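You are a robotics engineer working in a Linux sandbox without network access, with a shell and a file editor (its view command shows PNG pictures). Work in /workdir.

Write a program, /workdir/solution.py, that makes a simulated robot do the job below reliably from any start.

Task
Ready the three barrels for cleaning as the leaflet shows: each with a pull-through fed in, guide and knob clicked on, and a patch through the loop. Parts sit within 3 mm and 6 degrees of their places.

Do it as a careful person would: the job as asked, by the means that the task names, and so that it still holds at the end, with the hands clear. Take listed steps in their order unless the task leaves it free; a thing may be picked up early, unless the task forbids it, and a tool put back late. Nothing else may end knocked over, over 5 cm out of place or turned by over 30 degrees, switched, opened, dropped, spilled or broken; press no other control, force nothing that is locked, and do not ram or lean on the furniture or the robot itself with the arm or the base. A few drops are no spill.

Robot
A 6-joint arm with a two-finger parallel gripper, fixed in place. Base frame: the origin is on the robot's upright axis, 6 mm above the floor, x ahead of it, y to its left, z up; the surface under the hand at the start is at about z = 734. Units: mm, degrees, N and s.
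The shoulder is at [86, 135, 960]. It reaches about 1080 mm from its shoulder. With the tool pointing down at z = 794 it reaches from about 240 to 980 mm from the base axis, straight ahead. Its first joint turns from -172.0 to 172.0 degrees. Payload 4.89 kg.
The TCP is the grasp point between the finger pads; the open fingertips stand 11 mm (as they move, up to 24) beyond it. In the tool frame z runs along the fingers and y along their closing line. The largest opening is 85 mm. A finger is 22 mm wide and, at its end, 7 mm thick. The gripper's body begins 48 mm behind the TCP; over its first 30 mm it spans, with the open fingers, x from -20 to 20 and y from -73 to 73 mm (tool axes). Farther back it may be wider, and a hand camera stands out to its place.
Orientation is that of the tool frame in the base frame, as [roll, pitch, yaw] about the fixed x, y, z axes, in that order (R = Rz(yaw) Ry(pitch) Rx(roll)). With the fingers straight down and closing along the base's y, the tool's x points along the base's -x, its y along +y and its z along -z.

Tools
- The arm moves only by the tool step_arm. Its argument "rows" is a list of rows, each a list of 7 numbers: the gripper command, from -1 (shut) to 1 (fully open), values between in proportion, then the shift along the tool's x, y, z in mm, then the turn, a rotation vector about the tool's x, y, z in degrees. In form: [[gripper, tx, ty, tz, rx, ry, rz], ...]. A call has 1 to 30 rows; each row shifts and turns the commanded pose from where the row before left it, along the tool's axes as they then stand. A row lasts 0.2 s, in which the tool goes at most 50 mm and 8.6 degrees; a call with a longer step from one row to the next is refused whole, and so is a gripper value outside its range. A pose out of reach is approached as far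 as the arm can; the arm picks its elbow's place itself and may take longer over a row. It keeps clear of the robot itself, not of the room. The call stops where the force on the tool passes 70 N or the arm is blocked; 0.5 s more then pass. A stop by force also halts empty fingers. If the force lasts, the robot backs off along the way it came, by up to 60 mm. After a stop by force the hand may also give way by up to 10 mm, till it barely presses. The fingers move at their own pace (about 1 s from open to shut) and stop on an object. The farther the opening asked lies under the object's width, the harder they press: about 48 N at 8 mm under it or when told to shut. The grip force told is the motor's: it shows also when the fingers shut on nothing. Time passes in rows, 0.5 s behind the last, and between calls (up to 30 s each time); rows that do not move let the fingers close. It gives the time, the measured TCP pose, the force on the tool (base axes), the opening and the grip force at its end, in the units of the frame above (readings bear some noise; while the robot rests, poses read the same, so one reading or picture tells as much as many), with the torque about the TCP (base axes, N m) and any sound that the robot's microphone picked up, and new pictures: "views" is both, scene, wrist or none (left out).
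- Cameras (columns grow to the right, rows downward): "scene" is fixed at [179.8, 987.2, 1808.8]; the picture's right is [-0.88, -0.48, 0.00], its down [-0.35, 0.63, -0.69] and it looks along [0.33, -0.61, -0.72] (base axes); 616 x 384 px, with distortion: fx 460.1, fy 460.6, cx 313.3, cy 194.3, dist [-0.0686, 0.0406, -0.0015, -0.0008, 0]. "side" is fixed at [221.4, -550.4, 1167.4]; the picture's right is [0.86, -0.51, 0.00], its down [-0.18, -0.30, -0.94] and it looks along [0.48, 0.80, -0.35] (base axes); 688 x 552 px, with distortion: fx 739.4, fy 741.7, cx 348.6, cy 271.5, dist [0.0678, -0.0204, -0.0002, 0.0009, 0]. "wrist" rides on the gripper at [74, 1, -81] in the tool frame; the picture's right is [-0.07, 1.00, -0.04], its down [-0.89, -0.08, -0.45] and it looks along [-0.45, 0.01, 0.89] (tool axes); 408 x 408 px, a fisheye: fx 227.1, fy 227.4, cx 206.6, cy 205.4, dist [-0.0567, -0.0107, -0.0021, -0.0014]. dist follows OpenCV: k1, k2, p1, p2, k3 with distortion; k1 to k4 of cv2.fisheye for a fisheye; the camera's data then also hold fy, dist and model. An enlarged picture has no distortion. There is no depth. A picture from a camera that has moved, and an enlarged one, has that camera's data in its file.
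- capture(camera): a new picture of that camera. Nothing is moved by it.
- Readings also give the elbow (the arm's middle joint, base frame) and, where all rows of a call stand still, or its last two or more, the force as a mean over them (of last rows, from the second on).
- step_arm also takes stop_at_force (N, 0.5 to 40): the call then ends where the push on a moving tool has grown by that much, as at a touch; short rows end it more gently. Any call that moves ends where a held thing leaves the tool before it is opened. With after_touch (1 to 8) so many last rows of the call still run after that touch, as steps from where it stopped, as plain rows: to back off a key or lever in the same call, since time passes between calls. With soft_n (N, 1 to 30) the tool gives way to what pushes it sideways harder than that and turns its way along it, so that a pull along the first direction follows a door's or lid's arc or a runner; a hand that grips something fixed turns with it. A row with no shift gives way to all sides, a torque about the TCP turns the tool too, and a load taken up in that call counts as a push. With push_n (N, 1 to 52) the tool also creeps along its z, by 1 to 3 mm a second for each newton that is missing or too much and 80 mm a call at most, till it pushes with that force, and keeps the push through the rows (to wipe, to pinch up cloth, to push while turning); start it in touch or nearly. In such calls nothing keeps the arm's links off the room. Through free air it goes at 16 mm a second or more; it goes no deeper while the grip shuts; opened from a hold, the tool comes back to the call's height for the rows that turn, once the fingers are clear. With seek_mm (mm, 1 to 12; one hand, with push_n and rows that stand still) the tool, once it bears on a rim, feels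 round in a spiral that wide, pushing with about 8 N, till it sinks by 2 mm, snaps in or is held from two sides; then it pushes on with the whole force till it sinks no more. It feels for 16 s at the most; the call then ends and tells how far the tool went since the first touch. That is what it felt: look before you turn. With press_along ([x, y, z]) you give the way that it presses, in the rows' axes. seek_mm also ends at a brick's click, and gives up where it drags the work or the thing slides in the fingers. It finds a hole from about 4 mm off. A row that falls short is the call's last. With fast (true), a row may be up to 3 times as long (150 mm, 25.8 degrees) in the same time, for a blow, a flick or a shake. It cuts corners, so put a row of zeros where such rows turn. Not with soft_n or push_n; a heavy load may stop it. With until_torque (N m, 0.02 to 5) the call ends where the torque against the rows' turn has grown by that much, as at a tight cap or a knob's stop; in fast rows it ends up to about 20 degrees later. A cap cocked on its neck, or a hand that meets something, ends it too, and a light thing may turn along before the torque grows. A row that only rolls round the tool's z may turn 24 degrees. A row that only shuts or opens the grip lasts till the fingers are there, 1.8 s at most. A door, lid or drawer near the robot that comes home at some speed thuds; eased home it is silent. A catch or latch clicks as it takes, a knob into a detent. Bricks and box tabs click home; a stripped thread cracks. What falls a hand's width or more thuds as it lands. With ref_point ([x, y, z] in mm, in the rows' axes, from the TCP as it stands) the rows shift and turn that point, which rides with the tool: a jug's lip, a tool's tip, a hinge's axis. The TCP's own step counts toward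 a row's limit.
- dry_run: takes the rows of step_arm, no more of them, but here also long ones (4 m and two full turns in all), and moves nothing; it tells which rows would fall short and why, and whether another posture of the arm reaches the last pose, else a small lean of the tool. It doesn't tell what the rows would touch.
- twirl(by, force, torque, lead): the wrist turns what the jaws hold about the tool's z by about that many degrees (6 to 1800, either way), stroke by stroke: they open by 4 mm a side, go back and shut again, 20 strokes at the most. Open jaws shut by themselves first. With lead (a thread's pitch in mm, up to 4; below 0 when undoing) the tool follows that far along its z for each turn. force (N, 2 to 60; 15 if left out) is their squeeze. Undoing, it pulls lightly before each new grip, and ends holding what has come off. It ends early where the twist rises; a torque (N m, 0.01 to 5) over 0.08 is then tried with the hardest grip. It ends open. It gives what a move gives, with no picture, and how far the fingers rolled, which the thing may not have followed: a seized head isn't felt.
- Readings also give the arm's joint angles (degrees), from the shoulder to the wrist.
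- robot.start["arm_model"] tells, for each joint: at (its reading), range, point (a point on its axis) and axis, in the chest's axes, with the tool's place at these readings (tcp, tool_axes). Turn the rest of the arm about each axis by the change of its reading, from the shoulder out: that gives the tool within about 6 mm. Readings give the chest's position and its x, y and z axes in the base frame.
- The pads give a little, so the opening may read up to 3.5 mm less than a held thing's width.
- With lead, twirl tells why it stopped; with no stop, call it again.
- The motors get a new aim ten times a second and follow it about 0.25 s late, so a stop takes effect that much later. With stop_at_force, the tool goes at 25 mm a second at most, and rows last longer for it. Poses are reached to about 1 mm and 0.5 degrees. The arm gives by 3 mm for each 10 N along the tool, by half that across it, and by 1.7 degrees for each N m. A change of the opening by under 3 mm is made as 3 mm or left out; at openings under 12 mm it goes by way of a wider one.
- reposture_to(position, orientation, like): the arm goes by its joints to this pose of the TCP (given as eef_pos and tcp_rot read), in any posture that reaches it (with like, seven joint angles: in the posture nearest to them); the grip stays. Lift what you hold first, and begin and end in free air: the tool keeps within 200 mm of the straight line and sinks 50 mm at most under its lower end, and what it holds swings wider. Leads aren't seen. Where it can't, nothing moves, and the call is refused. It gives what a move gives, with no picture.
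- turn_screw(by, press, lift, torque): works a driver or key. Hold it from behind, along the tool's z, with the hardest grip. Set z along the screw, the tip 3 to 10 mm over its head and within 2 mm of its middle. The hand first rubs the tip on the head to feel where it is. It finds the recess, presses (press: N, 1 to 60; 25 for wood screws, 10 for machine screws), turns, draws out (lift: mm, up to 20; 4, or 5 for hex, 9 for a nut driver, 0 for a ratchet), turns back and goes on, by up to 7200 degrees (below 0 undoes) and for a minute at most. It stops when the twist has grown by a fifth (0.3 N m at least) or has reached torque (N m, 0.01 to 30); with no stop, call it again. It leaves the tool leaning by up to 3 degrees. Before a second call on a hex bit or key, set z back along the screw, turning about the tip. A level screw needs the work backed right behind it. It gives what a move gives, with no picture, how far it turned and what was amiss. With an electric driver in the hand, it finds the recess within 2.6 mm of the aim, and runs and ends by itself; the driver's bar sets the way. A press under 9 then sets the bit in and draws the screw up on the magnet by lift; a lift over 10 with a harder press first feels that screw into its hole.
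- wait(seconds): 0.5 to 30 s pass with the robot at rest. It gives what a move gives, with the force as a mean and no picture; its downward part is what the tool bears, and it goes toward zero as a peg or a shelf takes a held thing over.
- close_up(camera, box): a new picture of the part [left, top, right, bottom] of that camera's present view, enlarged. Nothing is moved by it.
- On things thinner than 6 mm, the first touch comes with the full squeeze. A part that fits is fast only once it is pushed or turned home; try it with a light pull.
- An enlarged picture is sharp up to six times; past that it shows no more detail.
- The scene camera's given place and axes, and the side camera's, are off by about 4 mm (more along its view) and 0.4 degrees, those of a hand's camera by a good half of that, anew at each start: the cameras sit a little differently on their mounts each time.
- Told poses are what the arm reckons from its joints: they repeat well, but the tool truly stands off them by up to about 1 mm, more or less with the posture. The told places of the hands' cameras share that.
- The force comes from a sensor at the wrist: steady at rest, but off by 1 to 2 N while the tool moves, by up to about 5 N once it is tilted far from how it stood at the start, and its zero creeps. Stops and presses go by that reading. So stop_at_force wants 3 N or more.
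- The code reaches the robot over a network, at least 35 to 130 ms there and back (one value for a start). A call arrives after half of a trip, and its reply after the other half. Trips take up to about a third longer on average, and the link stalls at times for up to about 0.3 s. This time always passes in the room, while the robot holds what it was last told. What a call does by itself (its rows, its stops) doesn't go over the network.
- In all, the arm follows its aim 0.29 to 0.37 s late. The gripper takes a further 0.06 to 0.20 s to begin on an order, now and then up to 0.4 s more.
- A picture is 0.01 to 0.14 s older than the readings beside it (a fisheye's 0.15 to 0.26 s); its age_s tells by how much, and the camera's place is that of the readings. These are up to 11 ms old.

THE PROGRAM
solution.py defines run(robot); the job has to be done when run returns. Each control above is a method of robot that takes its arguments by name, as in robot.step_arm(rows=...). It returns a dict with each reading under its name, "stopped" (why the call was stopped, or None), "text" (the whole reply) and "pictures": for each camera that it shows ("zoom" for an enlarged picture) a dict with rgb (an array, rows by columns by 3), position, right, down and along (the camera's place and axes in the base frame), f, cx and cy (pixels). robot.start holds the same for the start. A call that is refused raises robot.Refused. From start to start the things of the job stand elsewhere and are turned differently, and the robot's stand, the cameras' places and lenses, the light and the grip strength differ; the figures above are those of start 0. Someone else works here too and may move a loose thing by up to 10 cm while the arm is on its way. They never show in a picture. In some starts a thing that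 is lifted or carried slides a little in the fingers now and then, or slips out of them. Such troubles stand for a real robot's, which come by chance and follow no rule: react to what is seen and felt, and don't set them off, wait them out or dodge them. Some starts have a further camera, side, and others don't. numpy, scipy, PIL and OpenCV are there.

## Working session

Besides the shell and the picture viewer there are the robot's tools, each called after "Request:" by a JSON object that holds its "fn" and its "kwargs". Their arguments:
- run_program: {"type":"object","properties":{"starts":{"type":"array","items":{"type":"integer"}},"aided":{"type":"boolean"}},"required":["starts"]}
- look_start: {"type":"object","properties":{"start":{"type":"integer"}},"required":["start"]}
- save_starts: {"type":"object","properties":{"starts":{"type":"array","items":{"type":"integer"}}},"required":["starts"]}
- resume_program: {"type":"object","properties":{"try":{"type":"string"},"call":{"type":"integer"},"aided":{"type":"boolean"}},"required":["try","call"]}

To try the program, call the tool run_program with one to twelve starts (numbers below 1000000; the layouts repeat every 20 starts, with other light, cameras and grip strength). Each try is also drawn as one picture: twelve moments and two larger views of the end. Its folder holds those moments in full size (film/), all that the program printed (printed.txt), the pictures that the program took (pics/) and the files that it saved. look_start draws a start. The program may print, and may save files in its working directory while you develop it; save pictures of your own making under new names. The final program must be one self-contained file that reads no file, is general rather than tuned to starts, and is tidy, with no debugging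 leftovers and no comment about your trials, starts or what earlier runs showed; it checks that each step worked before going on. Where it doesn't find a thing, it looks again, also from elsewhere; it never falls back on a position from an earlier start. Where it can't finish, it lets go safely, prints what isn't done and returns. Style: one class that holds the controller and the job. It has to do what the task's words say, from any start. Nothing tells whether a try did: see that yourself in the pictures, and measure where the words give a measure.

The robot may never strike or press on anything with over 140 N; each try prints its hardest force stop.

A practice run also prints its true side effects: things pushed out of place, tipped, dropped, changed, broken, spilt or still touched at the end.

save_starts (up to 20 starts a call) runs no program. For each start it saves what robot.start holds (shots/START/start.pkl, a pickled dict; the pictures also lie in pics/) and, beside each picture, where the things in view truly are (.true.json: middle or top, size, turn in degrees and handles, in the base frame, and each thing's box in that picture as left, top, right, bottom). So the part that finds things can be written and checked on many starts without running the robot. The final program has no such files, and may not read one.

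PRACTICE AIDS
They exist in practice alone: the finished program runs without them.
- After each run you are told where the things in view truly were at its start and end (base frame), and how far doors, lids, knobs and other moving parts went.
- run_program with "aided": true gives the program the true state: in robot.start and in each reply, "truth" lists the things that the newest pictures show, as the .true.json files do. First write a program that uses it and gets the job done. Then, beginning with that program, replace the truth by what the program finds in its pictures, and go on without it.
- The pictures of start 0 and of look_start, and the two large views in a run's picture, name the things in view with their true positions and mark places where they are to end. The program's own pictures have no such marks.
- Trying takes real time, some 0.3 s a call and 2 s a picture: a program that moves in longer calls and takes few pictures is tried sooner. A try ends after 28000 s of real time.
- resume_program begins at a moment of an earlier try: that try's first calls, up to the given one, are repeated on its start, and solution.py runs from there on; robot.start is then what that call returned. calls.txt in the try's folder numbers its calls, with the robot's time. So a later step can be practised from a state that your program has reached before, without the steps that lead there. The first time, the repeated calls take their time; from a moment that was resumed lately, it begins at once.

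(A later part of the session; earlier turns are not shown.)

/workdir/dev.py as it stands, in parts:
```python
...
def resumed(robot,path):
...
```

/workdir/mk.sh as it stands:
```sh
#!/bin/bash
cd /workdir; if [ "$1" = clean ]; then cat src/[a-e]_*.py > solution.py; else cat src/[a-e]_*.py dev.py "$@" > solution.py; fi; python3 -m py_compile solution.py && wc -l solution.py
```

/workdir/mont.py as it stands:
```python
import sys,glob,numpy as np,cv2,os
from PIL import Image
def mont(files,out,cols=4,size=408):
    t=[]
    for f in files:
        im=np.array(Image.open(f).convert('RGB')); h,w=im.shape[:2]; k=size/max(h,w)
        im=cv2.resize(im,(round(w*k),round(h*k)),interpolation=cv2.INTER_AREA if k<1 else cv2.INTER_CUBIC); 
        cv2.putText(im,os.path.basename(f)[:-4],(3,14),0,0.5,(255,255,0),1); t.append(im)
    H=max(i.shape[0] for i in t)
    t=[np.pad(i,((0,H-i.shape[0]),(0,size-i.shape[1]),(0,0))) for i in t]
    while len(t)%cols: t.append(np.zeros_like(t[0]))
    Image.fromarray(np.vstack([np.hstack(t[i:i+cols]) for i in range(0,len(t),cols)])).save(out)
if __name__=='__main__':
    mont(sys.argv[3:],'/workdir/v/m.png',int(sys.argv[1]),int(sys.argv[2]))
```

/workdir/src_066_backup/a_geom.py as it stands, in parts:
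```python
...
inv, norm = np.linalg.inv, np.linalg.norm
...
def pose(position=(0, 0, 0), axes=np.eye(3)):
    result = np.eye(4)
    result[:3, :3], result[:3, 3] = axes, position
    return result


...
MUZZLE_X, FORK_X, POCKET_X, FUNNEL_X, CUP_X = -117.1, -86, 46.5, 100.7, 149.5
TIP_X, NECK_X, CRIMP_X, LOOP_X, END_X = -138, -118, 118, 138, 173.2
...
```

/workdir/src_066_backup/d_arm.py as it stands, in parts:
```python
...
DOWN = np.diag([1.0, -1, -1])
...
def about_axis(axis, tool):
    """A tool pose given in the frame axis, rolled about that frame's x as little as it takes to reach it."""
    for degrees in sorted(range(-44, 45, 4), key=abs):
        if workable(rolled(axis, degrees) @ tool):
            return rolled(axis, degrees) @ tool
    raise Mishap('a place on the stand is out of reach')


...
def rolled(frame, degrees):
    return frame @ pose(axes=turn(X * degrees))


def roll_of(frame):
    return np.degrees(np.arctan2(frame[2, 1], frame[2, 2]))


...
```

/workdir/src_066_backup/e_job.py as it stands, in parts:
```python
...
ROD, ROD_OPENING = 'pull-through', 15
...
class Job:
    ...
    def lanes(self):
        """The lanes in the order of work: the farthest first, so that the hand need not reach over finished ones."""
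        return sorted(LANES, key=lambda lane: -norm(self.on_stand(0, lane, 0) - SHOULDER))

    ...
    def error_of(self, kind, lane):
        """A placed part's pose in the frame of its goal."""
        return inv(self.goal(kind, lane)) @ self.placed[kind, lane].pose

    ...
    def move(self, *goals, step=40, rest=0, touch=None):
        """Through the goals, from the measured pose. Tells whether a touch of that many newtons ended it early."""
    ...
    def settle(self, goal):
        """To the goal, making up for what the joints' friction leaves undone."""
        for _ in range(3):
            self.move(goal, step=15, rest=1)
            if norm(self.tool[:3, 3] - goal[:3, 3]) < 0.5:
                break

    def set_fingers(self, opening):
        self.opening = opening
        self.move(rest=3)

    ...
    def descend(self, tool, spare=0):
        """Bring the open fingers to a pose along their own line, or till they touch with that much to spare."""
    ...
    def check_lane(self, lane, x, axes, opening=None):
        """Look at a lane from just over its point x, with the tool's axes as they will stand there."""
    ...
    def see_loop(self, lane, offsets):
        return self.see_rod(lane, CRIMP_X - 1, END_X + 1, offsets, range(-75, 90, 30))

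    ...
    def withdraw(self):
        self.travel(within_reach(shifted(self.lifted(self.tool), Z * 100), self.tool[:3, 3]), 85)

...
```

View /workdir/v/a.png

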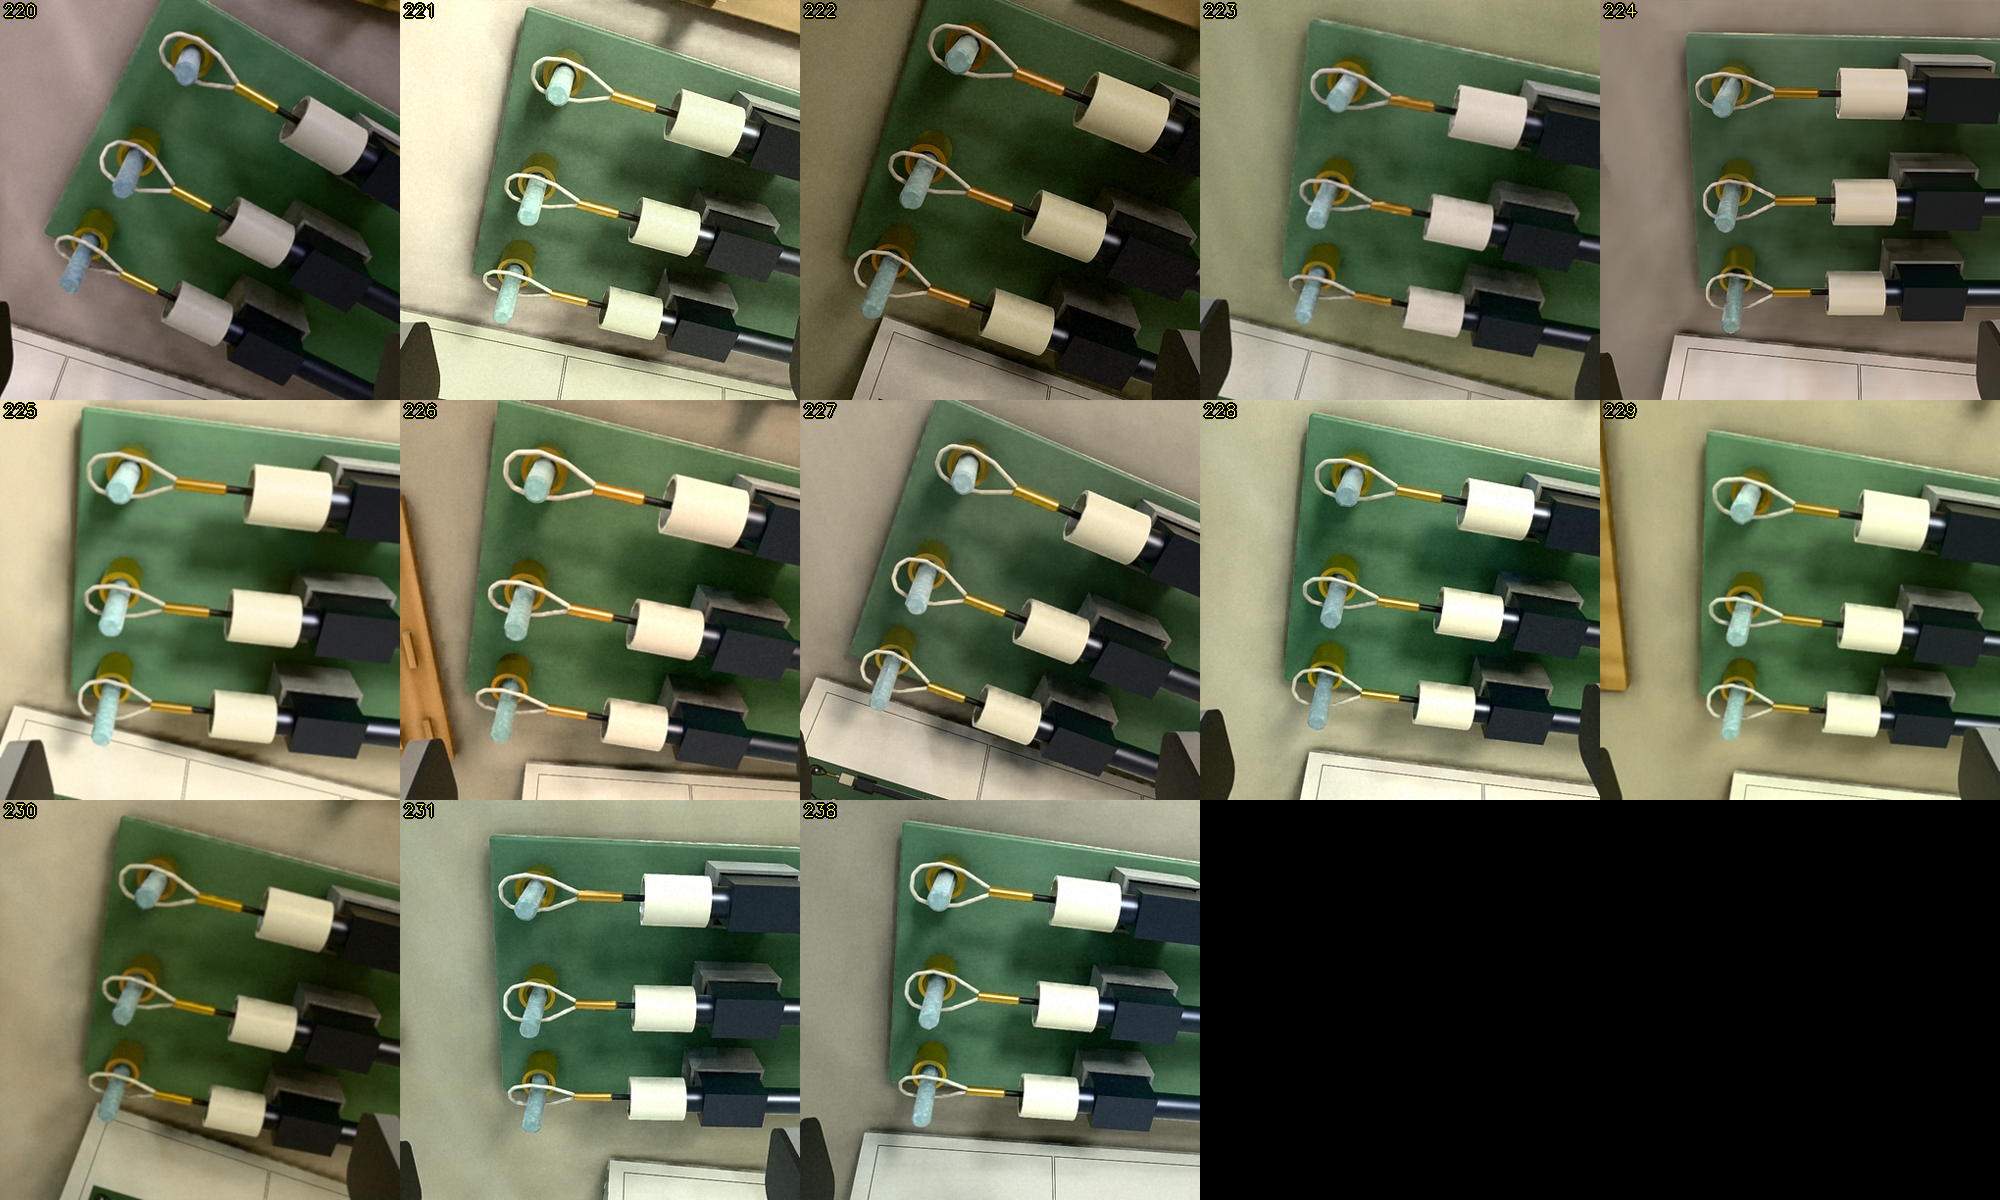

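View /workdir/v/b.png

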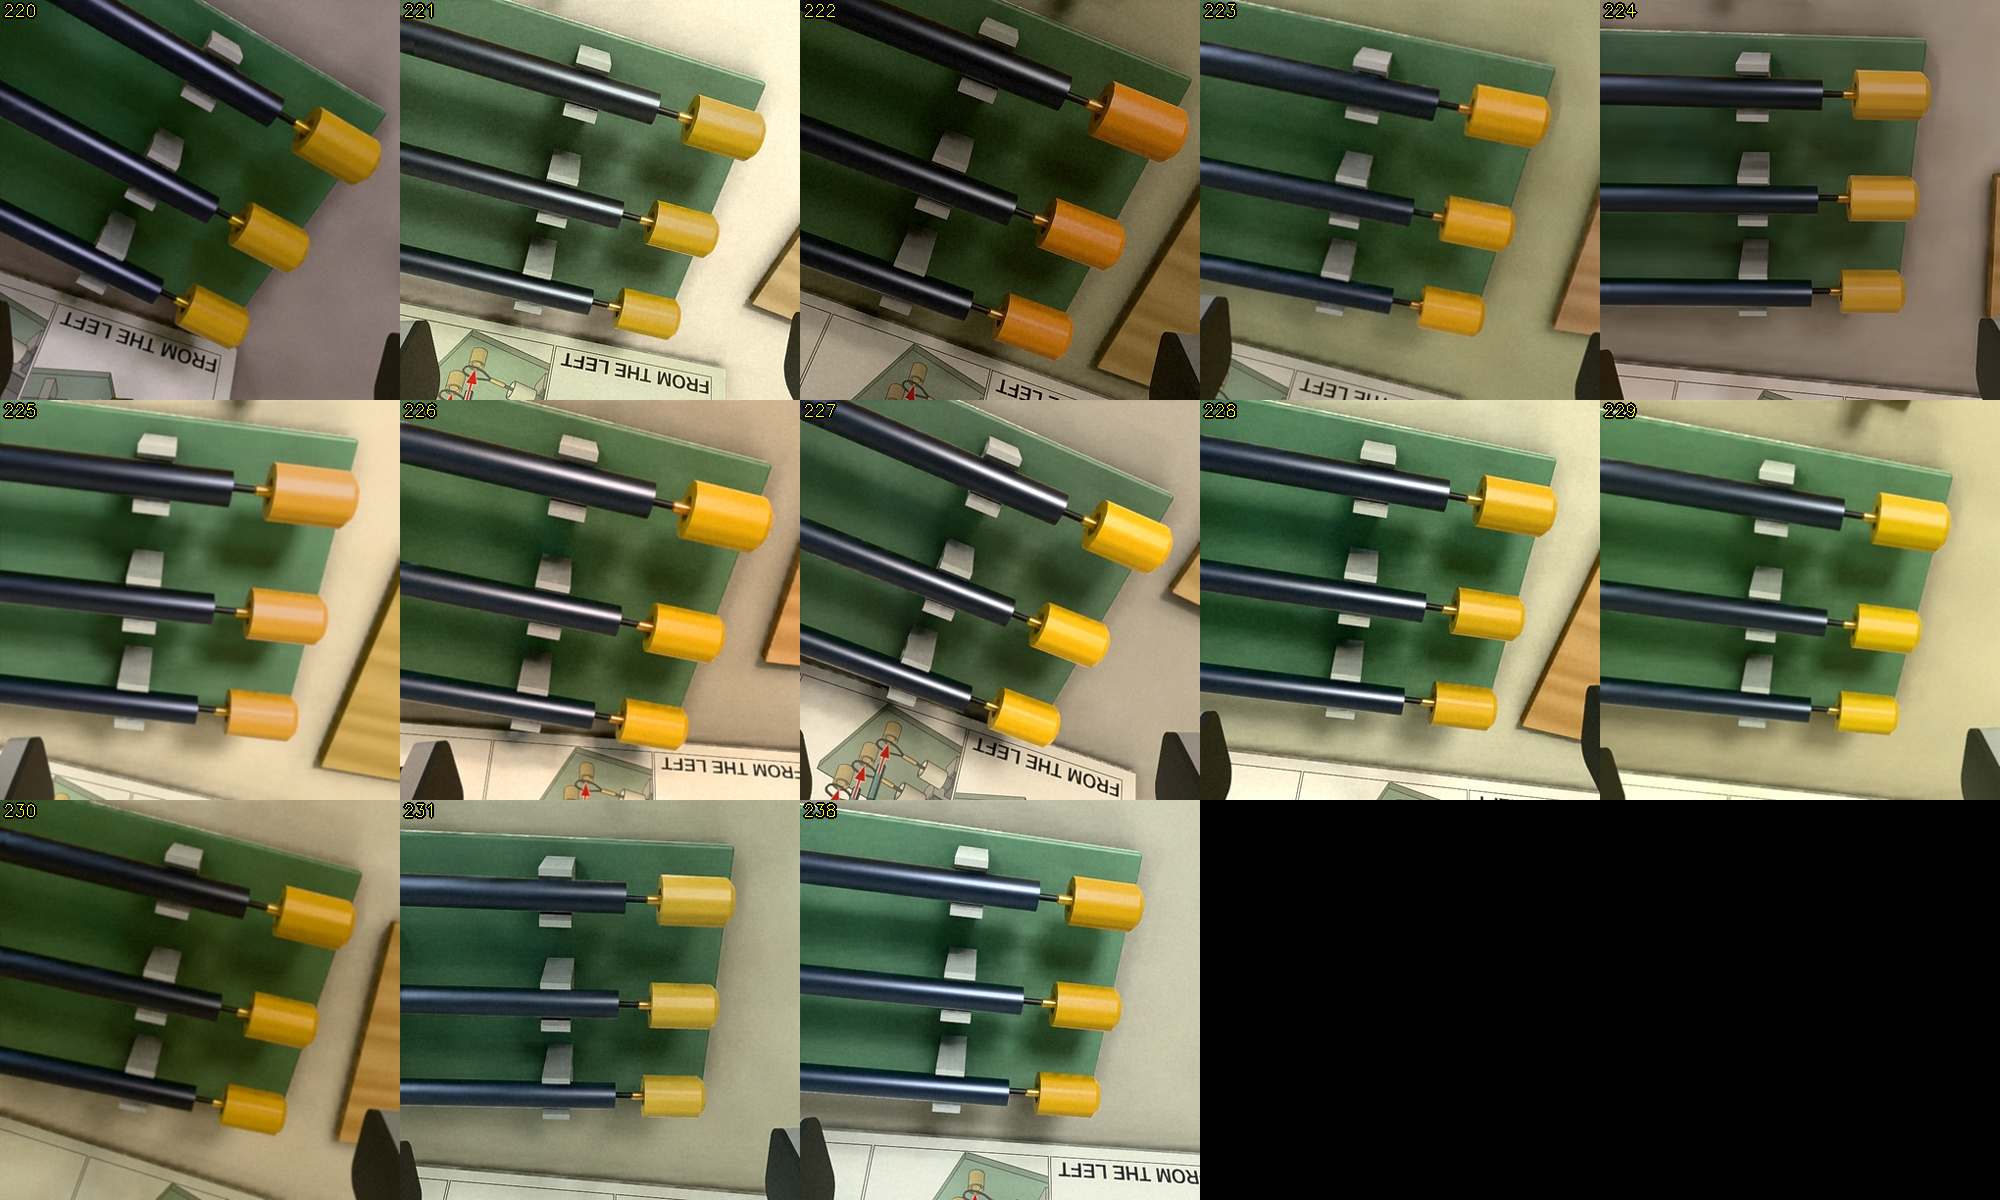

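```bash
cd /workdir && ls runs/065_start170/state* && cat > lev.py <<'E'
def main(robot):
    s=resumed(robot,'065_start170/state650.pkl')
    for lane in s.lanes()[1:]:
        s.step=('patch',lane)
        crimp = pose((LOOP_X * s.scale - 11, 0, 18), DOWN)
        s.check_lane(lane, CUP_X - 10, about_axis(s.goal(ROD, lane), crimp)[:3, :3], ROD_OPENING)
        goal=s.goal(ROD,lane); upright=inv(goal)@about_axis(goal,crimp)
        s.descend(goal@upright)
        for target,dy in ((0,0),(3,0),(-3,0),(0,0.8),(0,-0.8)):
            s.see_loop(lane,(-3,1,5)); E=s.error_of(ROD,lane); roll=(roll_of(E)+90)%180-90
            s.settle(goal@pose(X*E[0,3])@upright); s.set_fingers(0)
            s.settle(rolled(goal@pose(Y*dy),target-roll)@upright)
            s.see_loop(lane,(-3,1,5)); held=(roll_of(s.error_of(ROD,lane))+90)%180-90
            s.set_fingers(ROD_OPENING); s.move(goal@upright,rest=10)
            s.see_loop(lane,(-3,1,5)); after=(roll_of(s.error_of(ROD,lane))+90)%180-90
            print('lane',lane,'before %.0f target %d dy %.1f held %.0f after %.0f'%(roll,target,dy,held,after))
        s.move(s.tool@pose(-Z*30),step=15)
E
./mk.sh lev.py
```

```text
runs/065_start170/state107.pkl
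runs/065_start170/state144.pkl
runs/065_start170/state177.pkl
runs/065_start170/state206.pkl
runs/065_start170/state239.pkl
runs/065_start170/state29.pkl
runs/065_start170/state298.pkl
runs/065_start170/state353.pkl
runs/065_start170/state410.pkl
runs/065_start170/state482.pkl
runs/065_start170/state564.pkl
runs/065_start170/state650.pkl
runs/065_start170/state68.pkl
runs/065_start170/state689.pkl
runs/065_start170/state726.pkl
1835 solution.py
```

Request:
{"fn": "resume_program", "kwargs": {"try": "065_start170", "call": 650, "aided": true}}

```text
start 170: the program ran to its end; ended at 1091 s after 111 calls; force stops 0; side effects: the hand isn't clear of pt guide2; picture: runs/070_start170/film.png
truly, at the start (base frame, mm): cleaning stand middle [834.0, 283.0, 766.0], turned -78.0 degrees; pistol barrel middle [732.0, 543.0, 765.0], turned -71.0 degrees; pull-through middle [661.0, 241.0, 765.0], turned -163.0 degrees; rolled patch middle [701.0, -14.0, 775.0], turned 15.0 degrees; pistol barrel middle [778.0, 560.0, 765.0], turned -71.0 degrees; pull-through middle [689.0, 250.0, 765.0], turned 17.0 degrees; rolled patch middle [721.0, -51.0, 775.0], turned 141.0 degrees; pistol barrel middle [824.0, 576.0, 765.0], turned -71.0 degrees; pull-through middle [716.0, 258.0, 765.0], turned 17.0 degrees; rolled patch middle [722.0, -84.0, 775.0], turned 119.0 degrees; bore guide middle [874.0, 22.0, 762.0], turned -97.0 degrees; pull knob middle [650.0, 651.0, 762.0], turned -19.0 degrees; bore guide middle [927.0, 16.0, 762.0], turned -97.0 degrees; pull knob middle [631.0, 594.0, 762.0], turned -19.0 degrees; bore guide middle [980.0, 10.0, 762.0], turned -97.0 degrees; pull knob middle [612.0, 537.0, 762.0], turned -19.0 degrees
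truly, at the end (base frame, mm): cleaning stand middle [834.0, 284.0, 766.0], turned -78.0 degrees; pistol barrel middle [878.0, 310.0, 781.0], turned -78.0 degrees; pull-through middle [883.0, 287.0, 784.0], turned -168.0 degrees; rolled patch middle [701.0, -14.0, 775.0], turned 15.0 degrees; pistol barrel middle [831.0, 300.0, 781.0], turned -78.0 degrees; pull-through middle [835.0, 277.0, 784.0], turned -169.0 degrees; rolled patch middle [721.0, -51.0, 775.0], turned 141.0 degrees; pistol barrel middle [783.0, 288.0, 781.0], turned -78.0 degrees; pull-through middle [787.0, 266.0, 784.0], turned -169.0 degrees; rolled patch middle [722.0, -84.0, 775.0], turned 119.0 degrees; bore guide middle [898.0, 218.0, 786.0], turned -19.0 degrees; pull knob middle [757.0, 407.0, 784.0], turned -168.0 degrees; bore guide middle [850.0, 208.0, 786.0], turned -123.0 degrees; pull knob middle [805.0, 418.0, 784.0], turned -168.0 degrees; bore guide middle [803.0, 197.0, 786.0], turned 4.0 degrees; pull knob middle [851.0, 427.0, 784.0], turned 92.0 degrees
lane 0 before -22 target 0 dy 0.0 held 0 after 18
lane 0 before 19 target 3 dy 0.0 held 6 after 5
lane 0 before 5 target -3 dy 0.0 held 5 after 20
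lane 0 before 19 target 0 dy 0.8 held 1 after 22
lane 0 before 21 target 0 dy -0.8 held 7 after 0
lane -52.9 before -22 target 0 dy 0.0 held -1 after -22
lane -52.9 before -22 target 3 dy 0.0 held 2 after 21
lane -52.9 before 21 target -3 dy 0.0 held 0 after 20
lane -52.9 before 20 target 0 dy 0.8 held -1 after 21
lane -52.9 before 21 target 0 dy -0.8 held 3 after 2
calls 111 pics 32 real 197 cpu 37
```

```bash
cd /workdir && cat > lev.py <<'E'
def main(robot):
    s=resumed(robot,'065_start170/state650.pkl')
    def see(): s.see_loop(lane,(-3,1,5)); E=s.error_of(ROD,lane); return (roll_of(E)+90)%180-90,E
    for lane in s.lanes():
        s.step=('patch',lane)
        crimp = pose((LOOP_X * s.scale - 11, 0, 18), DOWN)
        s.check_lane(lane, CUP_X - 10, about_axis(s.goal(ROD, lane), crimp)[:3, :3], ROD_OPENING)
        goal=s.goal(ROD,lane); upright=inv(goal)@about_axis(goal,crimp)
        s.descend(goal@upright)
        for dy,sign in product((0.5,0.9,1.3,1.8),(1,-1)):
            roll,E=see()
            s.settle(goal@pose(X*E[0,3])@upright); s.set_fingers(0)
            s.settle(rolled(goal,22*sign-roll)@upright); s.set_fingers(ROD_OPENING); s.move(goal@upright,rest=2)
            roll,E=see(); f0=s.force
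            s.settle(goal@pose(X*E[0,3])@upright); s.set_fingers(0); shut,Es=see()
            s.settle(rolled(goal@pose(-Y*dy*np.sign(roll)),-shut)@upright)
            held,Eh=see(); f=(s.force-f0)@goal[:3,:3]
            s.set_fingers(ROD_OPENING); s.move(goal@upright,rest=2)
            after,Ea=see(); s.robot.wait(seconds=10); late,_=see()
            print('lane',lane,'dy %.1f: before %.0f shut %.0f held %.0f after %.0f late %.0f'%(dy,roll,shut,held,after,late),'y',np.array([e[1,3] for e in (E,Es,Eh,Ea)]),'F',f)
        s.move(s.tool@pose(-Z*30),step=15)
    s.withdraw()
E
./mk.sh lev.py
```

```text
1840 solution.py
```

Request:
{"fn": "resume_program", "kwargs": {"try": "065_start170", "call": 650, "aided": true}}

```text
start 170: the program ran to its end; ended at 1861 s after 553 calls; force stops 0; side effects: none; picture: runs/071_start170/film.png
truly, at the start (base frame, mm): cleaning stand middle [834.0, 283.0, 766.0], turned -78.0 degrees; pistol barrel middle [732.0, 543.0, 765.0], turned -71.0 degrees; pull-through middle [661.0, 241.0, 765.0], turned -163.0 degrees; rolled patch middle [701.0, -14.0, 775.0], turned 15.0 degrees; pistol barrel middle [778.0, 560.0, 765.0], turned -71.0 degrees; pull-through middle [689.0, 250.0, 765.0], turned 17.0 degrees; rolled patch middle [721.0, -51.0, 775.0], turned 141.0 degrees; pistol barrel middle [824.0, 576.0, 765.0], turned -71.0 degrees; pull-through middle [716.0, 258.0, 765.0], turned 17.0 degrees; rolled patch middle [722.0, -84.0, 775.0], turned 119.0 degrees; bore guide middle [874.0, 22.0, 762.0], turned -97.0 degrees; pull knob middle [650.0, 651.0, 762.0], turned -19.0 degrees; bore guide middle [927.0, 16.0, 762.0], turned -97.0 degrees; pull knob middle [631.0, 594.0, 762.0],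 turned -19.0 degrees; bore guide middle [980.0, 10.0, 762.0], turned -97.0 degrees; pull knob middle [612.0, 537.0, 762.0], turned -19.0 degrees
truly, at the end (base frame, mm): cleaning stand middle [833.0, 284.0, 766.0], turned -78.0 degrees; pistol barrel middle [876.0, 310.0, 781.0], turned -78.0 degrees; pull-through middle [881.0, 287.0, 784.0], turned -169.0 degrees; rolled patch middle [701.0, -14.0, 775.0], turned 15.0 degrees; pistol barrel middle [830.0, 299.0, 781.0], turned -78.0 degrees; pull-through middle [835.0, 276.0, 784.0], turned -168.0 degrees; rolled patch middle [721.0, -51.0, 775.0], turned 141.0 degrees; pistol barrel middle [782.0, 289.0, 781.0], turned -78.0 degrees; pull-through middle [787.0, 266.0, 784.0], turned -168.0 degrees; rolled patch middle [722.0, -84.0, 775.0], turned 119.0 degrees; bore guide middle [896.0, 218.0, 786.0], turned -19.0 degrees; pull knob middle [756.0, 407.0, 784.0], turned -168.0 degrees; bore guide middle [850.0, 207.0, 786.0], turned -123.0 degrees; pull knob middle [804.0, 416.0, 784.0], turned -168.0 degrees; bore guide middle [802.0, 197.0, 786.0], turned 4.0 degrees; pull knob middle [851.0, 428.0, 784.0], turned 91.0 degrees
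.5: before 21 shut 25 held 10 after 3 late 3 y [-0.1 -0.3 -3.5 -2.2] F [-0.9  4.2  3.4]
lane 52.9 dy 0.5: before 2 shut 27 held -33 after 11 late 11 y [-2.4 -0.2 -2.3 -3. ] F [1.  3.9 2.7]
lane 52.9 dy 0.9: before 22 shut 23 held 10 after 10 late 9 y [-0.2 -0.2 -3.1 -2.7] F [0.3 1.6 1.7]
lane 52.9 dy 0.9: before 11 shut 24 held 10 after 6 late 9 y [-1.7  0.5 -2.9 -2.2] F [-1.1  2.9  1.5]
lane 52.9 dy 1.3: before 31 shut 31 held 17 after -32 late -31 y [ 0.7 -0.5 -2.9 -1.4] F [-0.9  3.1  0.9]
lane 52.9 dy 1.3: before -23 shut -24 held 1 after -1 late -2 y [-0.2 -0.2  1.2  1.1] F [ 2.2 -0.1  2.2]
lane 52.9 dy 1.8: before 21 shut 24 held -52 after 8 late 10 y [-0.7 -0.  -1.6 -2.5] F [0.2 4.5 2.8]
lane 52.9 dy 1.8: before 7 shut 23 held -49 after 12 late 19 y [-2.5  0.5 -1.3 -2. ] F [-0.5  2.4  1.2]
lane 0 dy 0.5: before 20 shut 23 held 1 after -19 late -16 y [-0.8 -0.3 -3.  -1.7] F [-0.8  2.1  3.3]
lane 0 dy 0.5: before -22 shut -24 held 0 after -4 late -6 y [ 0.4  0.3 -0.1  0.1] F [1.4 0.8 2.1]
lane 0 dy 0.9: before 21 shut 23 held 0 after -24 late -25 y [-0.4 -0.3 -2.9 -1.1] F [-0.4  2.3  1.1]
lane 0 dy 0.9: before -22 shut -28 held -0 after 22 late 22 y [ 0.2  0.8  0.  -0.3] F [1.7 0.7 1.6]
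lane 0 dy 1.3: before 22 shut 22 held 0 after 21 late 22 y [ 0.4 -0.4 -1.6 -0.8] F [0.2 1.1 0.4]
lane 0 dy 1.3: before -27 shut -25 held 1 after 11 late 11 y [-2.5 -0.5  1.6  0.8] F [ 0.7 -1.6  3.7]
lane 0 dy 1.8: before 22 shut 23 held -18 after -23 late -25 y [ 0.4 -0.4 -1.9 -1.7] F [-1.4  4.   2.9]
lane 0 dy 1.8: before -22 shut -23 held -12 after 21 late 22 y [ 0.6 -0.3  1.7  1.4] F [ 1.4 -1.9  2.8]
lane -52.9 dy 0.5: before 19 shut 22 held 7 after 20 late 20 y [-0.8 -0.4 -0.3 -0.4] F [-1.2 -0.8 -0.8]
lane -52.9 dy 0.5: before -31 shut -22 held 1 after -21 late -22 y [-1.4  0.3  0.8  1. ] F [ 1.9 -0.6  0.4]
lane -52.9 dy 0.9: before 21 shut 23 held 1 after -23 late -22 y [ 0.   0.1 -1.3 -0.8] F [-1.1 -0.4 -0.2]
lane -52.9 dy 0.9: before -23 shut -24 held 1 after -22 late -22 y [-0.2 -0.3  1.3  0.7] F [0.6 0.9 2.8]
lane -52.9 dy 1.3: before 19 shut 23 held 2 after -22 late -22 y [-1.3  0.  -1.5 -0.2] F [-1.4 -0.3 -0.6]
lane -52.9 dy 1.3: before -23 shut -27 held -11 after 21 late 21 y [-0.6 -0.   1.2  0.5] F [0.9 0.7 0.3]
lane -52.9 dy 1.8: before 21 shut 23 held 2 after 20 late 19 y [-0.2 -0.7 -2.2 -1.7] F [-0.5  0.3  1.1]
lane -52.9 dy 1.8: before -24 shut -26 held -12 after 21 late 21 y [-2.5 -0.4  1.5 -0.5] F [ 0.6 -1.8  2.3]
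calls 553 pics 147 real 1000 cpu 160
```

```bash
cd /workdir && cp solution_066_clean.py.txt solution.py && md5sum solution.py && ls runs | tail -5 && ls runs/071_start170 | head -5 && ls runs/065_start170/state650.pkl && sed -n 1,60p runs/071_start170/log.txt | cut -c1-150; sed -n 1,45p runs/071_start170/moves.txt
```

```text
ea3688365418df4fd2990591b1e451a2  solution.py
069_start230
069_start231
069_start238
070_start170
071_start170
calls.txt
d001_lane.pkl
d001_lane.png
d002_rod.pkl
d002_rod.png
runs/065_start170/state650.pkl
  2  928  lane True 0.67 0.40 0.43 0.57 [-0.2  0.1  0. ] [0.  0.  0.1] barrel [0.  0.1] d001_lane
  7  935  loop True 0.68 [0.9 0.9 0.1] roll 22 err [ 0.4 -0.6 -0.6]  d002_rod
 17  947  loop True 0.67 [-0.8 -0.1 -0.2] roll 21 err [-1.  -0.1 -0.9]  d003_rod
 20  951  loop True 0.66 [-0.6 -0.3 -0.1] roll 25 err [-1.1 -0.3 -0.9]  d004_rod
 21  954     out of reach, approached as far as the arm can: row 3 (row 3: joint 3 at its end (1 is at the shoulder); short by 3.0 mm and 6.0 degrees)
 22  954     out of reach, approached as far as the arm can: row 1 (row 1: joint 3 at its end (1 is at the shoulder); short by 3.0 mm and 6.0 degrees)
 23  955     out of reach, approached as far as the arm can: row 1 (row 1: joint 3 at its end (1 is at the shoulder); short by 3.0 mm and 6.0 degrees)
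 24  955  loop True 0.61 [-0.9 -3.5 -0.7] roll 10 err [-2.3 -0.8 -1.5]  d005_rod
 27  960  loop True 0.59 [ 1.  -2.2  0.7] roll 3 err [-1.6 -2.3 -0.1]  d006_rod
 29  972  loop True 0.62 [ 1.1 -2.2  0.6] roll 3 err [-1.6 -2.4 -0.1]  d007_rod
 30  972  loop True 0.63 [ 1.1 -2.2  0.7] roll 3 err [-1.6 -2.4 -0.1]  d008_rod
 33  978     out of reach, approached as far as the arm can: row 3 (row 3: joint 3 at its end (1 is at the shoulder); short by 4.0 mm and 7.0 degrees)
 34  979     out of reach, approached as far as the arm can: row 1 (row 1: joint 3 at its end (1 is at the shoulder); short by 4.0 mm and 6.0 degrees)
 35  980     out of reach, approached as far as the arm can: row 1 (row 1: joint 3 at its end (1 is at the shoulder); short by 4.0 mm and 6.0 degrees)
 38  983  loop True 0.59 [ 1.5 -2.4  0.6] roll 2 err [-1.8 -0.8 -0.2]  d009_rod
 43  989  loop True 0.65 [ 1.2 -0.2 -0. ] roll 27 err [ 0.4 -0.1 -0.7]  d010_rod
 44  991     out of reach, approached as far as the arm can: row 3 (row 3: joint 3 at its end (1 is at the shoulder); short by 3.0 mm and 6.0 degrees)
 45  992     out of reach, approached as far as the arm can: row 1 (row 1: joint 3 at its end (1 is at the shoulder); short by 4.0 mm and 7.0 degrees)
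 46  993     out of reach, approached as far as the arm can: row 1 (row 1: joint 3 at its end (1 is at the shoulder); short by 4.0 mm and 7.0 degrees)
 47  993  loop True 0.48 [-1.3 -2.3  0.6] roll -33 err [-0.2  2.  -1.2]  d011_rod
 50  998  loop True 0.64 [ 1.  -3.  -0.8] roll 11 err [-1.4 -0.5 -1.5]  d012_rod
 52 1009  loop True 0.64 [ 1.1 -3.1 -0.8] roll 11 err [-1.4 -0.5 -1.5]  d013_rod
 53 1009  loop True 0.64 [ 1.1 -3.1 -0.8] roll 11 err [-1.4 -0.5 -1.5]  d014_rod
 61 1021  loop True 0.69 [-0.1 -0.2 -0.2] roll 22 err [ 0.1  0.2 -0.9]  d015_rod
 66 1027  loop True 0.63 [-0.6 -0.2 -0. ] roll 23 err [-1.  -0.3 -0.8]  d016_rod
 67 1029     out of reach, approached as far as the arm can: row 2 (row 2: joint 3 at its end (1 is at the shoulder); short by 1.0 mm and 3.0 degrees)
 68 1030     out of reach, approached as far as the arm can: row 1 (row 1: joint 3 at its end (1 is at the shoulder); short by 2.0 mm and 5.0 degrees)
 69 1031     out of reach, approached as far as the arm can: row 1 (row 1: joint 3 at its end (1 is at the shoulder); short by 3.0 mm and 5.0 degrees)
 70 1031  loop True 0.59 [-0.1 -3.1 -0.7] roll 10 err [-1.7 -0.4 -1.4]  d017_rod
 73 1035  loop True 0.61 [-0.3 -2.7 -0.7] roll 10 err [-1.4 -0.1 -1.4]  d018_rod
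 75 1046  loop True 0.61 [-0.2 -2.8 -0.7] roll 9 err [-1.5 -0.3 -1.4]  d019_rod
 76 1046  loop True 0.61 [-0.2 -2.8 -0.7] roll 10 err [-1.5 -0.2 -1.4]  d020_rod
 79 1053     out of reach, approached as far as the arm can: row 2 (row 2: joint 3 at its end (1 is at the shoulder); short by 2.0 mm and 4.0 degrees)
 80 1054     out of reach, approached as far as the arm can: row 1 (row 1: joint 3 at its end (1 is at the shoulder); short by 3.0 mm and 6.0 degrees)
 81 1054     out of reach, approached as far as the arm can: row 1 (row 1: joint 3 at its end (1 is at the shoulder); short by 3.0 mm and 6.0 degrees)
 84 1058  loop True 0.60 [-0.6 -1.7 -0.4] roll 11 err [-1.5 -0.6 -1.2]  d021_rod
 89 1065  loop True 0.63 [-0.2  0.5  0.1] roll 24 err [-0.3 -0.5 -0.6]  d022_rod
 90 1067     out of reach, approached as far as the arm can: row 3 (row 3: joint 3 at its end (1 is at the shoulder); short by 3.0 mm and 6.0 degrees)
 91 1068     out of reach, approached as far as the arm can: row 1 (row 1: joint 3 at its end (1 is at the shoulder); short by 3.0 mm and 6.0 degrees)
 92 1069     out of reach, approached as far as the arm can: row 1 (row 1: joint 3 at its end (1 is at the shoulder); short by 3.0 mm and 6.0 degrees)
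 93 1069  loop True 0.57 [-0.  -2.9 -0.6] roll 10 err [-1.5 -0.4 -2.3]  d023_rod
 96 1073  loop True 0.62 [ 0.6 -2.2 -0.5] roll 6 err [-1.7 -0.9 -1.2]  d024_rod
 98 1085  loop True 0.62 [ 0.2 -2.3 -0.6] roll 9 err [-1.9 -0.6 -1.4]  d025_rod
 99 1085  loop True 0.63 [ 0.2 -2.3 -0.6] roll 8 err [-1.9 -0.6 -1.4]  d026_rod
108 1098  loop True 0.68 [1.  0.7 0.2] roll 31 err [ 0.2 -0.6 -0.6]  d027_rod
111 1102  loop True 0.62 [ 0.7 -0.5 -0.1] roll 31 err [-0.   0.4 -0.8]  d028_rod
112 1104     out of reach, approached as far as the arm can: row 2 (row 2: joint 3 at its end (1 is at the shoulder); short by 2.0 mm and 3.0 degrees)
113 1105     out of reach, approached as far as the arm can: row 1 (row 1: joint 3 at its end (1 is at the shoulder); short by 3.0 mm and 6.0 degrees)
114 1106     out of reach, approached as far as the arm can: row 1 (row 1: joint 3 at its end (1 is at the shoulder); short by 3.0 mm and 6.0 degrees)
115 1106  loop True 0.59 [ 0.5 -2.9 -0.6] roll 17 err [-1.4  0.1 -2.3]  d029_rod
118 1110  loop True 0.57 [ 0.4 -1.4  1.2] roll -32 err [-2.  -0.6  0.4]  d030_rod
120 1122  loop True 0.60 [-0.1 -1.5  0.3] roll -31 err [-2.2 -0.1 -0.4]  d031_rod
121 1122  loop True 0.60 [ 1.1 -1.7  1.4] roll -29 err [-2.1 -1.3  0.7]  d032_rod
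130 1134  loop True 0.67 [-0.2 -0.2  0.2] roll -23 err [-0.9 -0.7 -0.6]  d033_rod
133 1138  loop True 0.61 [-0.4 -0.2  0.1] roll -24 err [ 0.1 -0.5 -0.7]  d034_rod
137 1142  loop True 0.60 [ 0.1  1.2 -0.2] roll 1 err [ 0.5 -0.7 -0.9]  d035_rod
140 1147  loop True 0.68 [0.1 1.1 0.3] roll -1 err [ 0.4  0.3 -0.4]  d036_rod
142 1158  loop True 0.68 [-0.1  1.  -0.2] roll -2 err [ 0.3  0.5 -0.9]  d037_rod
143 1158  loop True 0.68 [-0.2  1.1 -0.2] roll -2 err [ 0.3  0.5 -1. ]  d038_rod
151 1170  loop True 0.70 [ 0.7 -0.7 -0.6] roll 21 err [-0.2  0.4 -1.3]  d039_rod
1 [897.7, 215.4, 869.4] [-180.0, -0.4, -77.7] F [-0.06, -0.17, 0.21] M [-0.01, 0.0, -0.01] w 14.7 0.0 28 
3 [903.3, 191.5, 801.7] [-180.0, -0.4, -77.7] F [0.6, -0.1, 0.2] M [-0.01, 0.09, -0.01] w 14.7 0.0 11 8
4 [903.9, 190.7, 801.9] [-180.0, -0.4, -77.7] F [-0.6, -0.4, 0.3] M [0.03, -0.08, -0.01] w 14.7 0.0 2 
5 [903.2, 191.4, 803.1] [-180.0, -0.4, -77.7] F [0.1, -0.7, 0.3] M [0.08, 0.01, -0.02] w 14.7 0.0 2 
6 [903.7, 190.5, 801.8] [-180.0, -0.4, -77.7] F [-0.3, -0.6, -0.1] M [0.07, -0.04, -0.01] w 14.7 0.0 2 
8 [903.7, 190.5, 801.8] [-180.0, -0.4, -77.7] F [-0.3, -0.2, 0.3] M [0.01, -0.04, -0.01] w 14.7 0.1 2 
9 [902.8, 190.1, 802.0] [-179.8, -0.9, -77.2] F [0.5, -0.3, 0.2] M [0.02, 0.07, -0.02] w 14.7 0.0 2 
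10 [904.0, 190.3, 801.6] [180.0, -0.4, -77.7] F [-0.2, -0.3, 0.5] M [0.03, -0.03, -0.02] w 14.7 0.1 2 
11 [904.5, 189.4, 801.7] [180.0, -0.4, -77.7] F [0.16, -0.4, 0.47] M [0.05, 0.03, -0.01] w 4.0 58.6 3 
12 [903.5, 191.2, 802.8] [180.0, -0.5, -77.7] F [0.1, -0.6, 0.2] M [0.04, 0.01, -0.02] w 4.0 58.7 2 
13 [902.4, 190.5, 802.0] [-179.5, -0.4, -77.8] F [1.1, -0.7, -0.4] M [0.09, 0.15, -0.03] w 4.0 57.5 2 
14 [903.1, 191.4, 801.7] [-179.5, -0.4, -77.7] F [0.5, -0.9, 0.3] M [0.07, 0.07, 0.0] w 4.0 58.6 2 
15 [903.1, 191.4, 801.7] [-179.5, -0.4, -77.7] F [0.35, -0.55, 0.18] M [0.01, 0.03, -0.01] w 14.7 0.1 3 
16 [903.2, 191.3, 801.9] [-180.0, -0.5, -77.7] F [-0.17, -0.97, 0.29] M [0.13, -0.03, -0.02] w 14.7 0.0 3 
18 [903.2, 191.3, 801.9] [-180.0, -0.5, -77.7] F [-0.2, -1.2, 0.1] M [0.14, -0.01, -0.02] w 14.7 0.1 2 
19 [903.4, 191.1, 803.1] [-180.0, -0.5, -77.7] F [-0.19, -0.56, 0.02] M [0.04, -0.03, 0.0] w 4.0 59.5 3 
21 [906.2, 191.9, 802.2] [167.9, -0.6, -77.5] F [0.2, -1.2, 1.6] M [0.15, -0.08, -0.06] w 4.0 58.5 5 
22 [905.8, 191.8, 802.3] [167.8, -0.6, -77.7] F [1.7, 0.9, 1.1] M [0.12, -0.1, -0.12] w 4.0 58.8 3 
23 [904.5, 191.4, 802.6] [167.6, -0.6, -78.0] F [3.7, 0.8, 3.7] M [0.0, -0.11, -0.11] w 4.0 58.4 3 
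25 [904.6, 191.4, 802.7] [167.6, -0.6, -78.1] F [-0.42, 0.35, -0.23] M [-0.04, -0.08, 0.01] w 14.7 0.0 3 
26 [902.8, 191.1, 800.0] [179.9, -0.7, -77.0] F [0.5, -0.91, -0.18] M [0.16, 0.02, -0.01] w 14.7 0.0 4 
28 [902.8, 191.2, 800.0] [179.9, -0.7, -77.0] F [0.01, -1.5, -0.17] M [0.2, 0.06, -0.02] w 14.7 0.0 0 
31 [903.5, 190.2, 802.3] [179.9, -0.7, -77.5] F [0.0, -0.6, -0.6] M [0.06, 0.02, -0.03] w 14.7 0.1 2 
32 [903.4, 190.2, 802.3] [179.9, -0.7, -77.5] F [-0.29, -0.66, -0.65] M [0.04, 0.0, -0.01] w 4.0 57.7 3 
33 [905.2, 190.6, 801.5] [167.7, -0.3, -77.8] F [0.9, -0.4, 0.5] M [0.01, -0.02, -0.04] w 4.0 58.7 5 
34 [905.2, 190.8, 801.3] [167.7, -0.3, -77.8] F [1.0, -0.1, 0.3] M [0.0, -0.03, -0.05] w 4.0 58.6 3 
35 [904.5, 190.3, 801.4] [167.4, -0.3, -78.0] F [2.9, 1.4, 3.1] M [0.04, -0.15, -0.12] w 4.0 58.3 3 
36 [904.6, 190.3, 801.4] [167.5, -0.3, -78.1] F [-0.41, 0.55, 0.22] M [-0.07, -0.09, 0.02] w 14.7 0.1 3 
37 [901.9, 190.9, 801.5] [179.7, -0.4, -77.4] F [0.48, -0.39, -0.39] M [0.07, 0.06, -0.02] w 14.7 0.0 4 
39 [904.5, 189.7, 801.4] [179.7, -0.4, -77.4] F [0.1, -0.3, 0.1] M [0.02, 0.02, -0.01] w 14.7 0.0 2 
40 [903.5, 189.2, 802.8] [-179.6, -0.8, -77.9] F [0.3, -0.8, -0.5] M [0.08, 0.06, -0.01] w 14.7 0.0 2 
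41 [903.0, 189.8, 802.4] [179.7, -0.4, -77.4] F [0.3, -0.6, -0.4] M [0.07, 0.03, -0.02] w 14.7 0.1 2 
42 [903.6, 190.1, 801.8] [179.7, -0.4, -77.5] F [0.3, -0.43, 0.02] M [0.09, 0.01, -0.05] w 4.0 58.8 3 
44 [905.4, 190.5, 801.6] [167.7, -0.4, -77.8] F [0.1, 0.1, -0.4] M [-0.04, -0.06, -0.02] w 4.0 58.4 5 
45 [904.7, 190.3, 801.6] [167.5, -0.3, -78.0] F [3.4, 0.8, 1.7] M [0.07, 0.01, -0.15] w 4.0 58.7 3 
46 [903.4, 190.2, 801.9] [167.3, -0.2, -77.9] F [4.5, -0.5, 2.3] M [0.19, 0.02, -0.22] w 4.0 58.3 3 
48 [903.5, 190.2, 801.8] [167.3, -0.2, -78.0] F [0.66, -0.31, -0.14] M [0.05, 0.06, -0.02] w 14.7 0.0 3 
49 [902.9, 190.7, 800.7] [179.8, -0.7, -77.3] F [0.25, -0.3, -0.33] M [0.08, -0.02, -0.03] w 14.7 0.1 4 
51 [902.9, 190.8, 800.8] [179.8, -0.7, -77.3] F [-0.21, -0.58, -0.25] M [0.08, -0.08, -0.02] w 14.7 0.2 0 
54 [903.3, 189.8, 802.0] [179.8, -0.7, -77.3] F [0.4, 0.0, -0.4] M [-0.01, 0.06, -0.03] w 14.7 0.0 2 
55 [903.3, 189.8, 802.0] [179.8, -0.7, -77.8] F [0.12, -0.41, -0.1] M [0.02, 0.07, 0.01] w 4.0 58.2 3 
56 [900.4, 190.4, 802.5] [-168.6, -0.3, -77.3] F [0.7, -0.9, -0.1] M [0.07, 0.09, 0.0] w 4.0 58.7 3 
57 [900.4, 190.4, 801.7] [-168.6, -0.3, -77.8] F [0.0, -0.8, 0.8] M [0.06, 0.07, 0.01] w 4.0 58.5 2 
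58 [899.3, 190.0, 801.6] [-168.5, -0.7, -77.8] F [0.8, -1.2, 0.5] M [0.17, 0.14, 0.0] w 4.0 58.2 2 
59 [899.3, 190.0, 801.6] [-168.5, -0.7, -77.8] F [0.79, -1.21, 0.07] M [0.12, 0.11, 0.01] w 14.7 0.1 3 
```

```bash
cd /workdir && grep " loop " runs/070_start170/log.txt | cut -c1-110; F=$(for r in 070 071; do grep -E " loop .* roll (-?[0-6]) " runs/${r}_start170/log.txt | awk -v r=$r '{print "runs/" r "_start170/" $NF ".png"}'; done | head -8); echo $F; python mont.py 4 408 runs/070_start170/d00{2,3,4,7}_rod.png runs/070_start170/d0{15,16,31,32}_rod.png runs/071_start170/d0{07,13,37,39}_rod.png
```

```text
  7  935  loop True 0.69 [0.9 0.  0. ] roll -22 err [ 0.9  0.1 -0.7]  d002_rod
 14  944  loop True 0.58 [-0.2 -0.2  0.1] roll 0 err [-0.6  0.  -0.6]  d003_rod
 17  950  loop True 0.63 [-1.  -1.4 -1.2] roll 18 err [-0.9  0.6 -2. ]  d004_rod
 18  950  loop True 0.65 [-0.9 -1.4 -1.2] roll 19 err [-0.9  0.5 -1.9]  d005_rod
 23  958  loop True 0.62 [ 0.7 -0.5 -0. ] roll 6 err [ 0.3  0.1 -0.7]  d006_rod
 26  963  loop True 0.70 [ 0.8 -0.3  0. ] roll 5 err [ 0.5  0.1 -0.7]  d007_rod
 27  963  loop True 0.69 [ 0.7 -0.3 -0. ] roll 5 err [ 0.5  0.1 -0.7]  d008_rod
 32  971  loop True 0.68 [ 0.  -0.8 -0.2] roll 5 err [-1.1 -0.3 -0.9]  d009_rod
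 35  976  loop True 0.68 [-0.1 -1.2 -1. ] roll 20 err [-0.5 -0.3 -1.7]  d010_rod
 36  976  loop True 0.66 [-0.1 -1.2 -1. ] roll 19 err [-0.5 -0.3 -1.7]  d011_rod
 42  985  loop True 0.60 [-0.3  0.4 -0.1] roll 1 err [ 0.  -0.7 -1.8]  d012_rod
 45  991  loop True 0.69 [-0.2 -0.  -0. ] roll 22 err [ 0.6  0.1 -0.7]  d013_rod
 46  991  loop True 0.69 [-0.2 -0.   0. ] roll 21 err [ 0.6  0.  -0.7]  d014_rod
 52 1000  loop True 0.60 [ 0.2 -1.2  0.4] roll 7 err [-0.5 -0.5 -1.4]  d015_rod
 55 1006  loop True 0.69 [-0.  -0.8  0.3] roll 0 err [-0.2 -0.3 -0.4]  d016_rod
 64 1018  loop True 0.68 [ 0.8  0.5 -0.1] roll -22 err [ 1.   0.4 -0.8]  d018_rod
 72 1028  loop True 0.58 [-0.8  0.1  0. ] roll -1 err [ 0.2 -0.1 -1.7]  d019_rod
 75 1033  loop True 0.69 [-0.9  0.1 -0.1] roll -22 err [ 0.2  0.  -0.8]  d020_rod
 76 1033  loop True 0.69 [-0.9  0.1 -0.1] roll -22 err [ 0.2 -0.  -0.8]  d021_rod
 80 1040  loop True 0.57 [-0.6  0.2  0.1] roll 2 err [ 0.3 -0.4 -1.6]  d022_rod
 83 1047  loop True 0.70 [-0.6 -0.4 -0.4] roll 21 err [-0.2 -0.4 -1.1]  d023_rod
 84 1047  loop True 0.70 [-0.5 -0.4 -0.3] roll 21 err [-0.2 -0.5 -1.1]  d024_rod
 89 1055  loop True 0.62 [ 0.6 -0.2  0. ] roll 0 err [-0.8 -0.5 -1.7]  d025_rod
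 92 1061  loop True 0.66 [ 0.3 -0.4 -0.5] roll 20 err [-0.1 -0.4 -1.2]  d026_rod
 93 1061  loop True 0.66 [ 0.5 -0.5 -0.1] roll 20 err [-0.  -0.6 -0.8]  d027_rod
 97 1068  loop True 0.59 [-0.4  0.8 -0.1] roll -1 err [-0.1  0.6 -0.9]  d028_rod
100 1074  loop True 0.69 [0.5 0.4 0. ] roll 21 err [ 0.8 -0.3 -0.7]  d029_rod
101 1074  loop True 0.68 [0.5 0.5 0.1] roll 21 err [ 0.9 -0.4 -0.6]  d030_rod
107 1082  loop True 0.58 [ 0.4 -1.  -0.2] roll 3 err [ 0.4 -0.6 -1. ]  d031_rod
110 1089  loop True 0.68 [ 0.2 -1.2  0.3] roll 2 err [ 0.1 -0.4 -0.4]  d032_rod
runs/070_start170/d003_rod.png runs/070_start170/d006_rod.png runs/070_start170/d007_rod.png runs/070_start170/d008_rod.png runs/070_start170/d009_rod.png runs/070_start170/d012_rod.png runs/070_start170/d016_rod.png runs/070_start170/d019_rod.png
```

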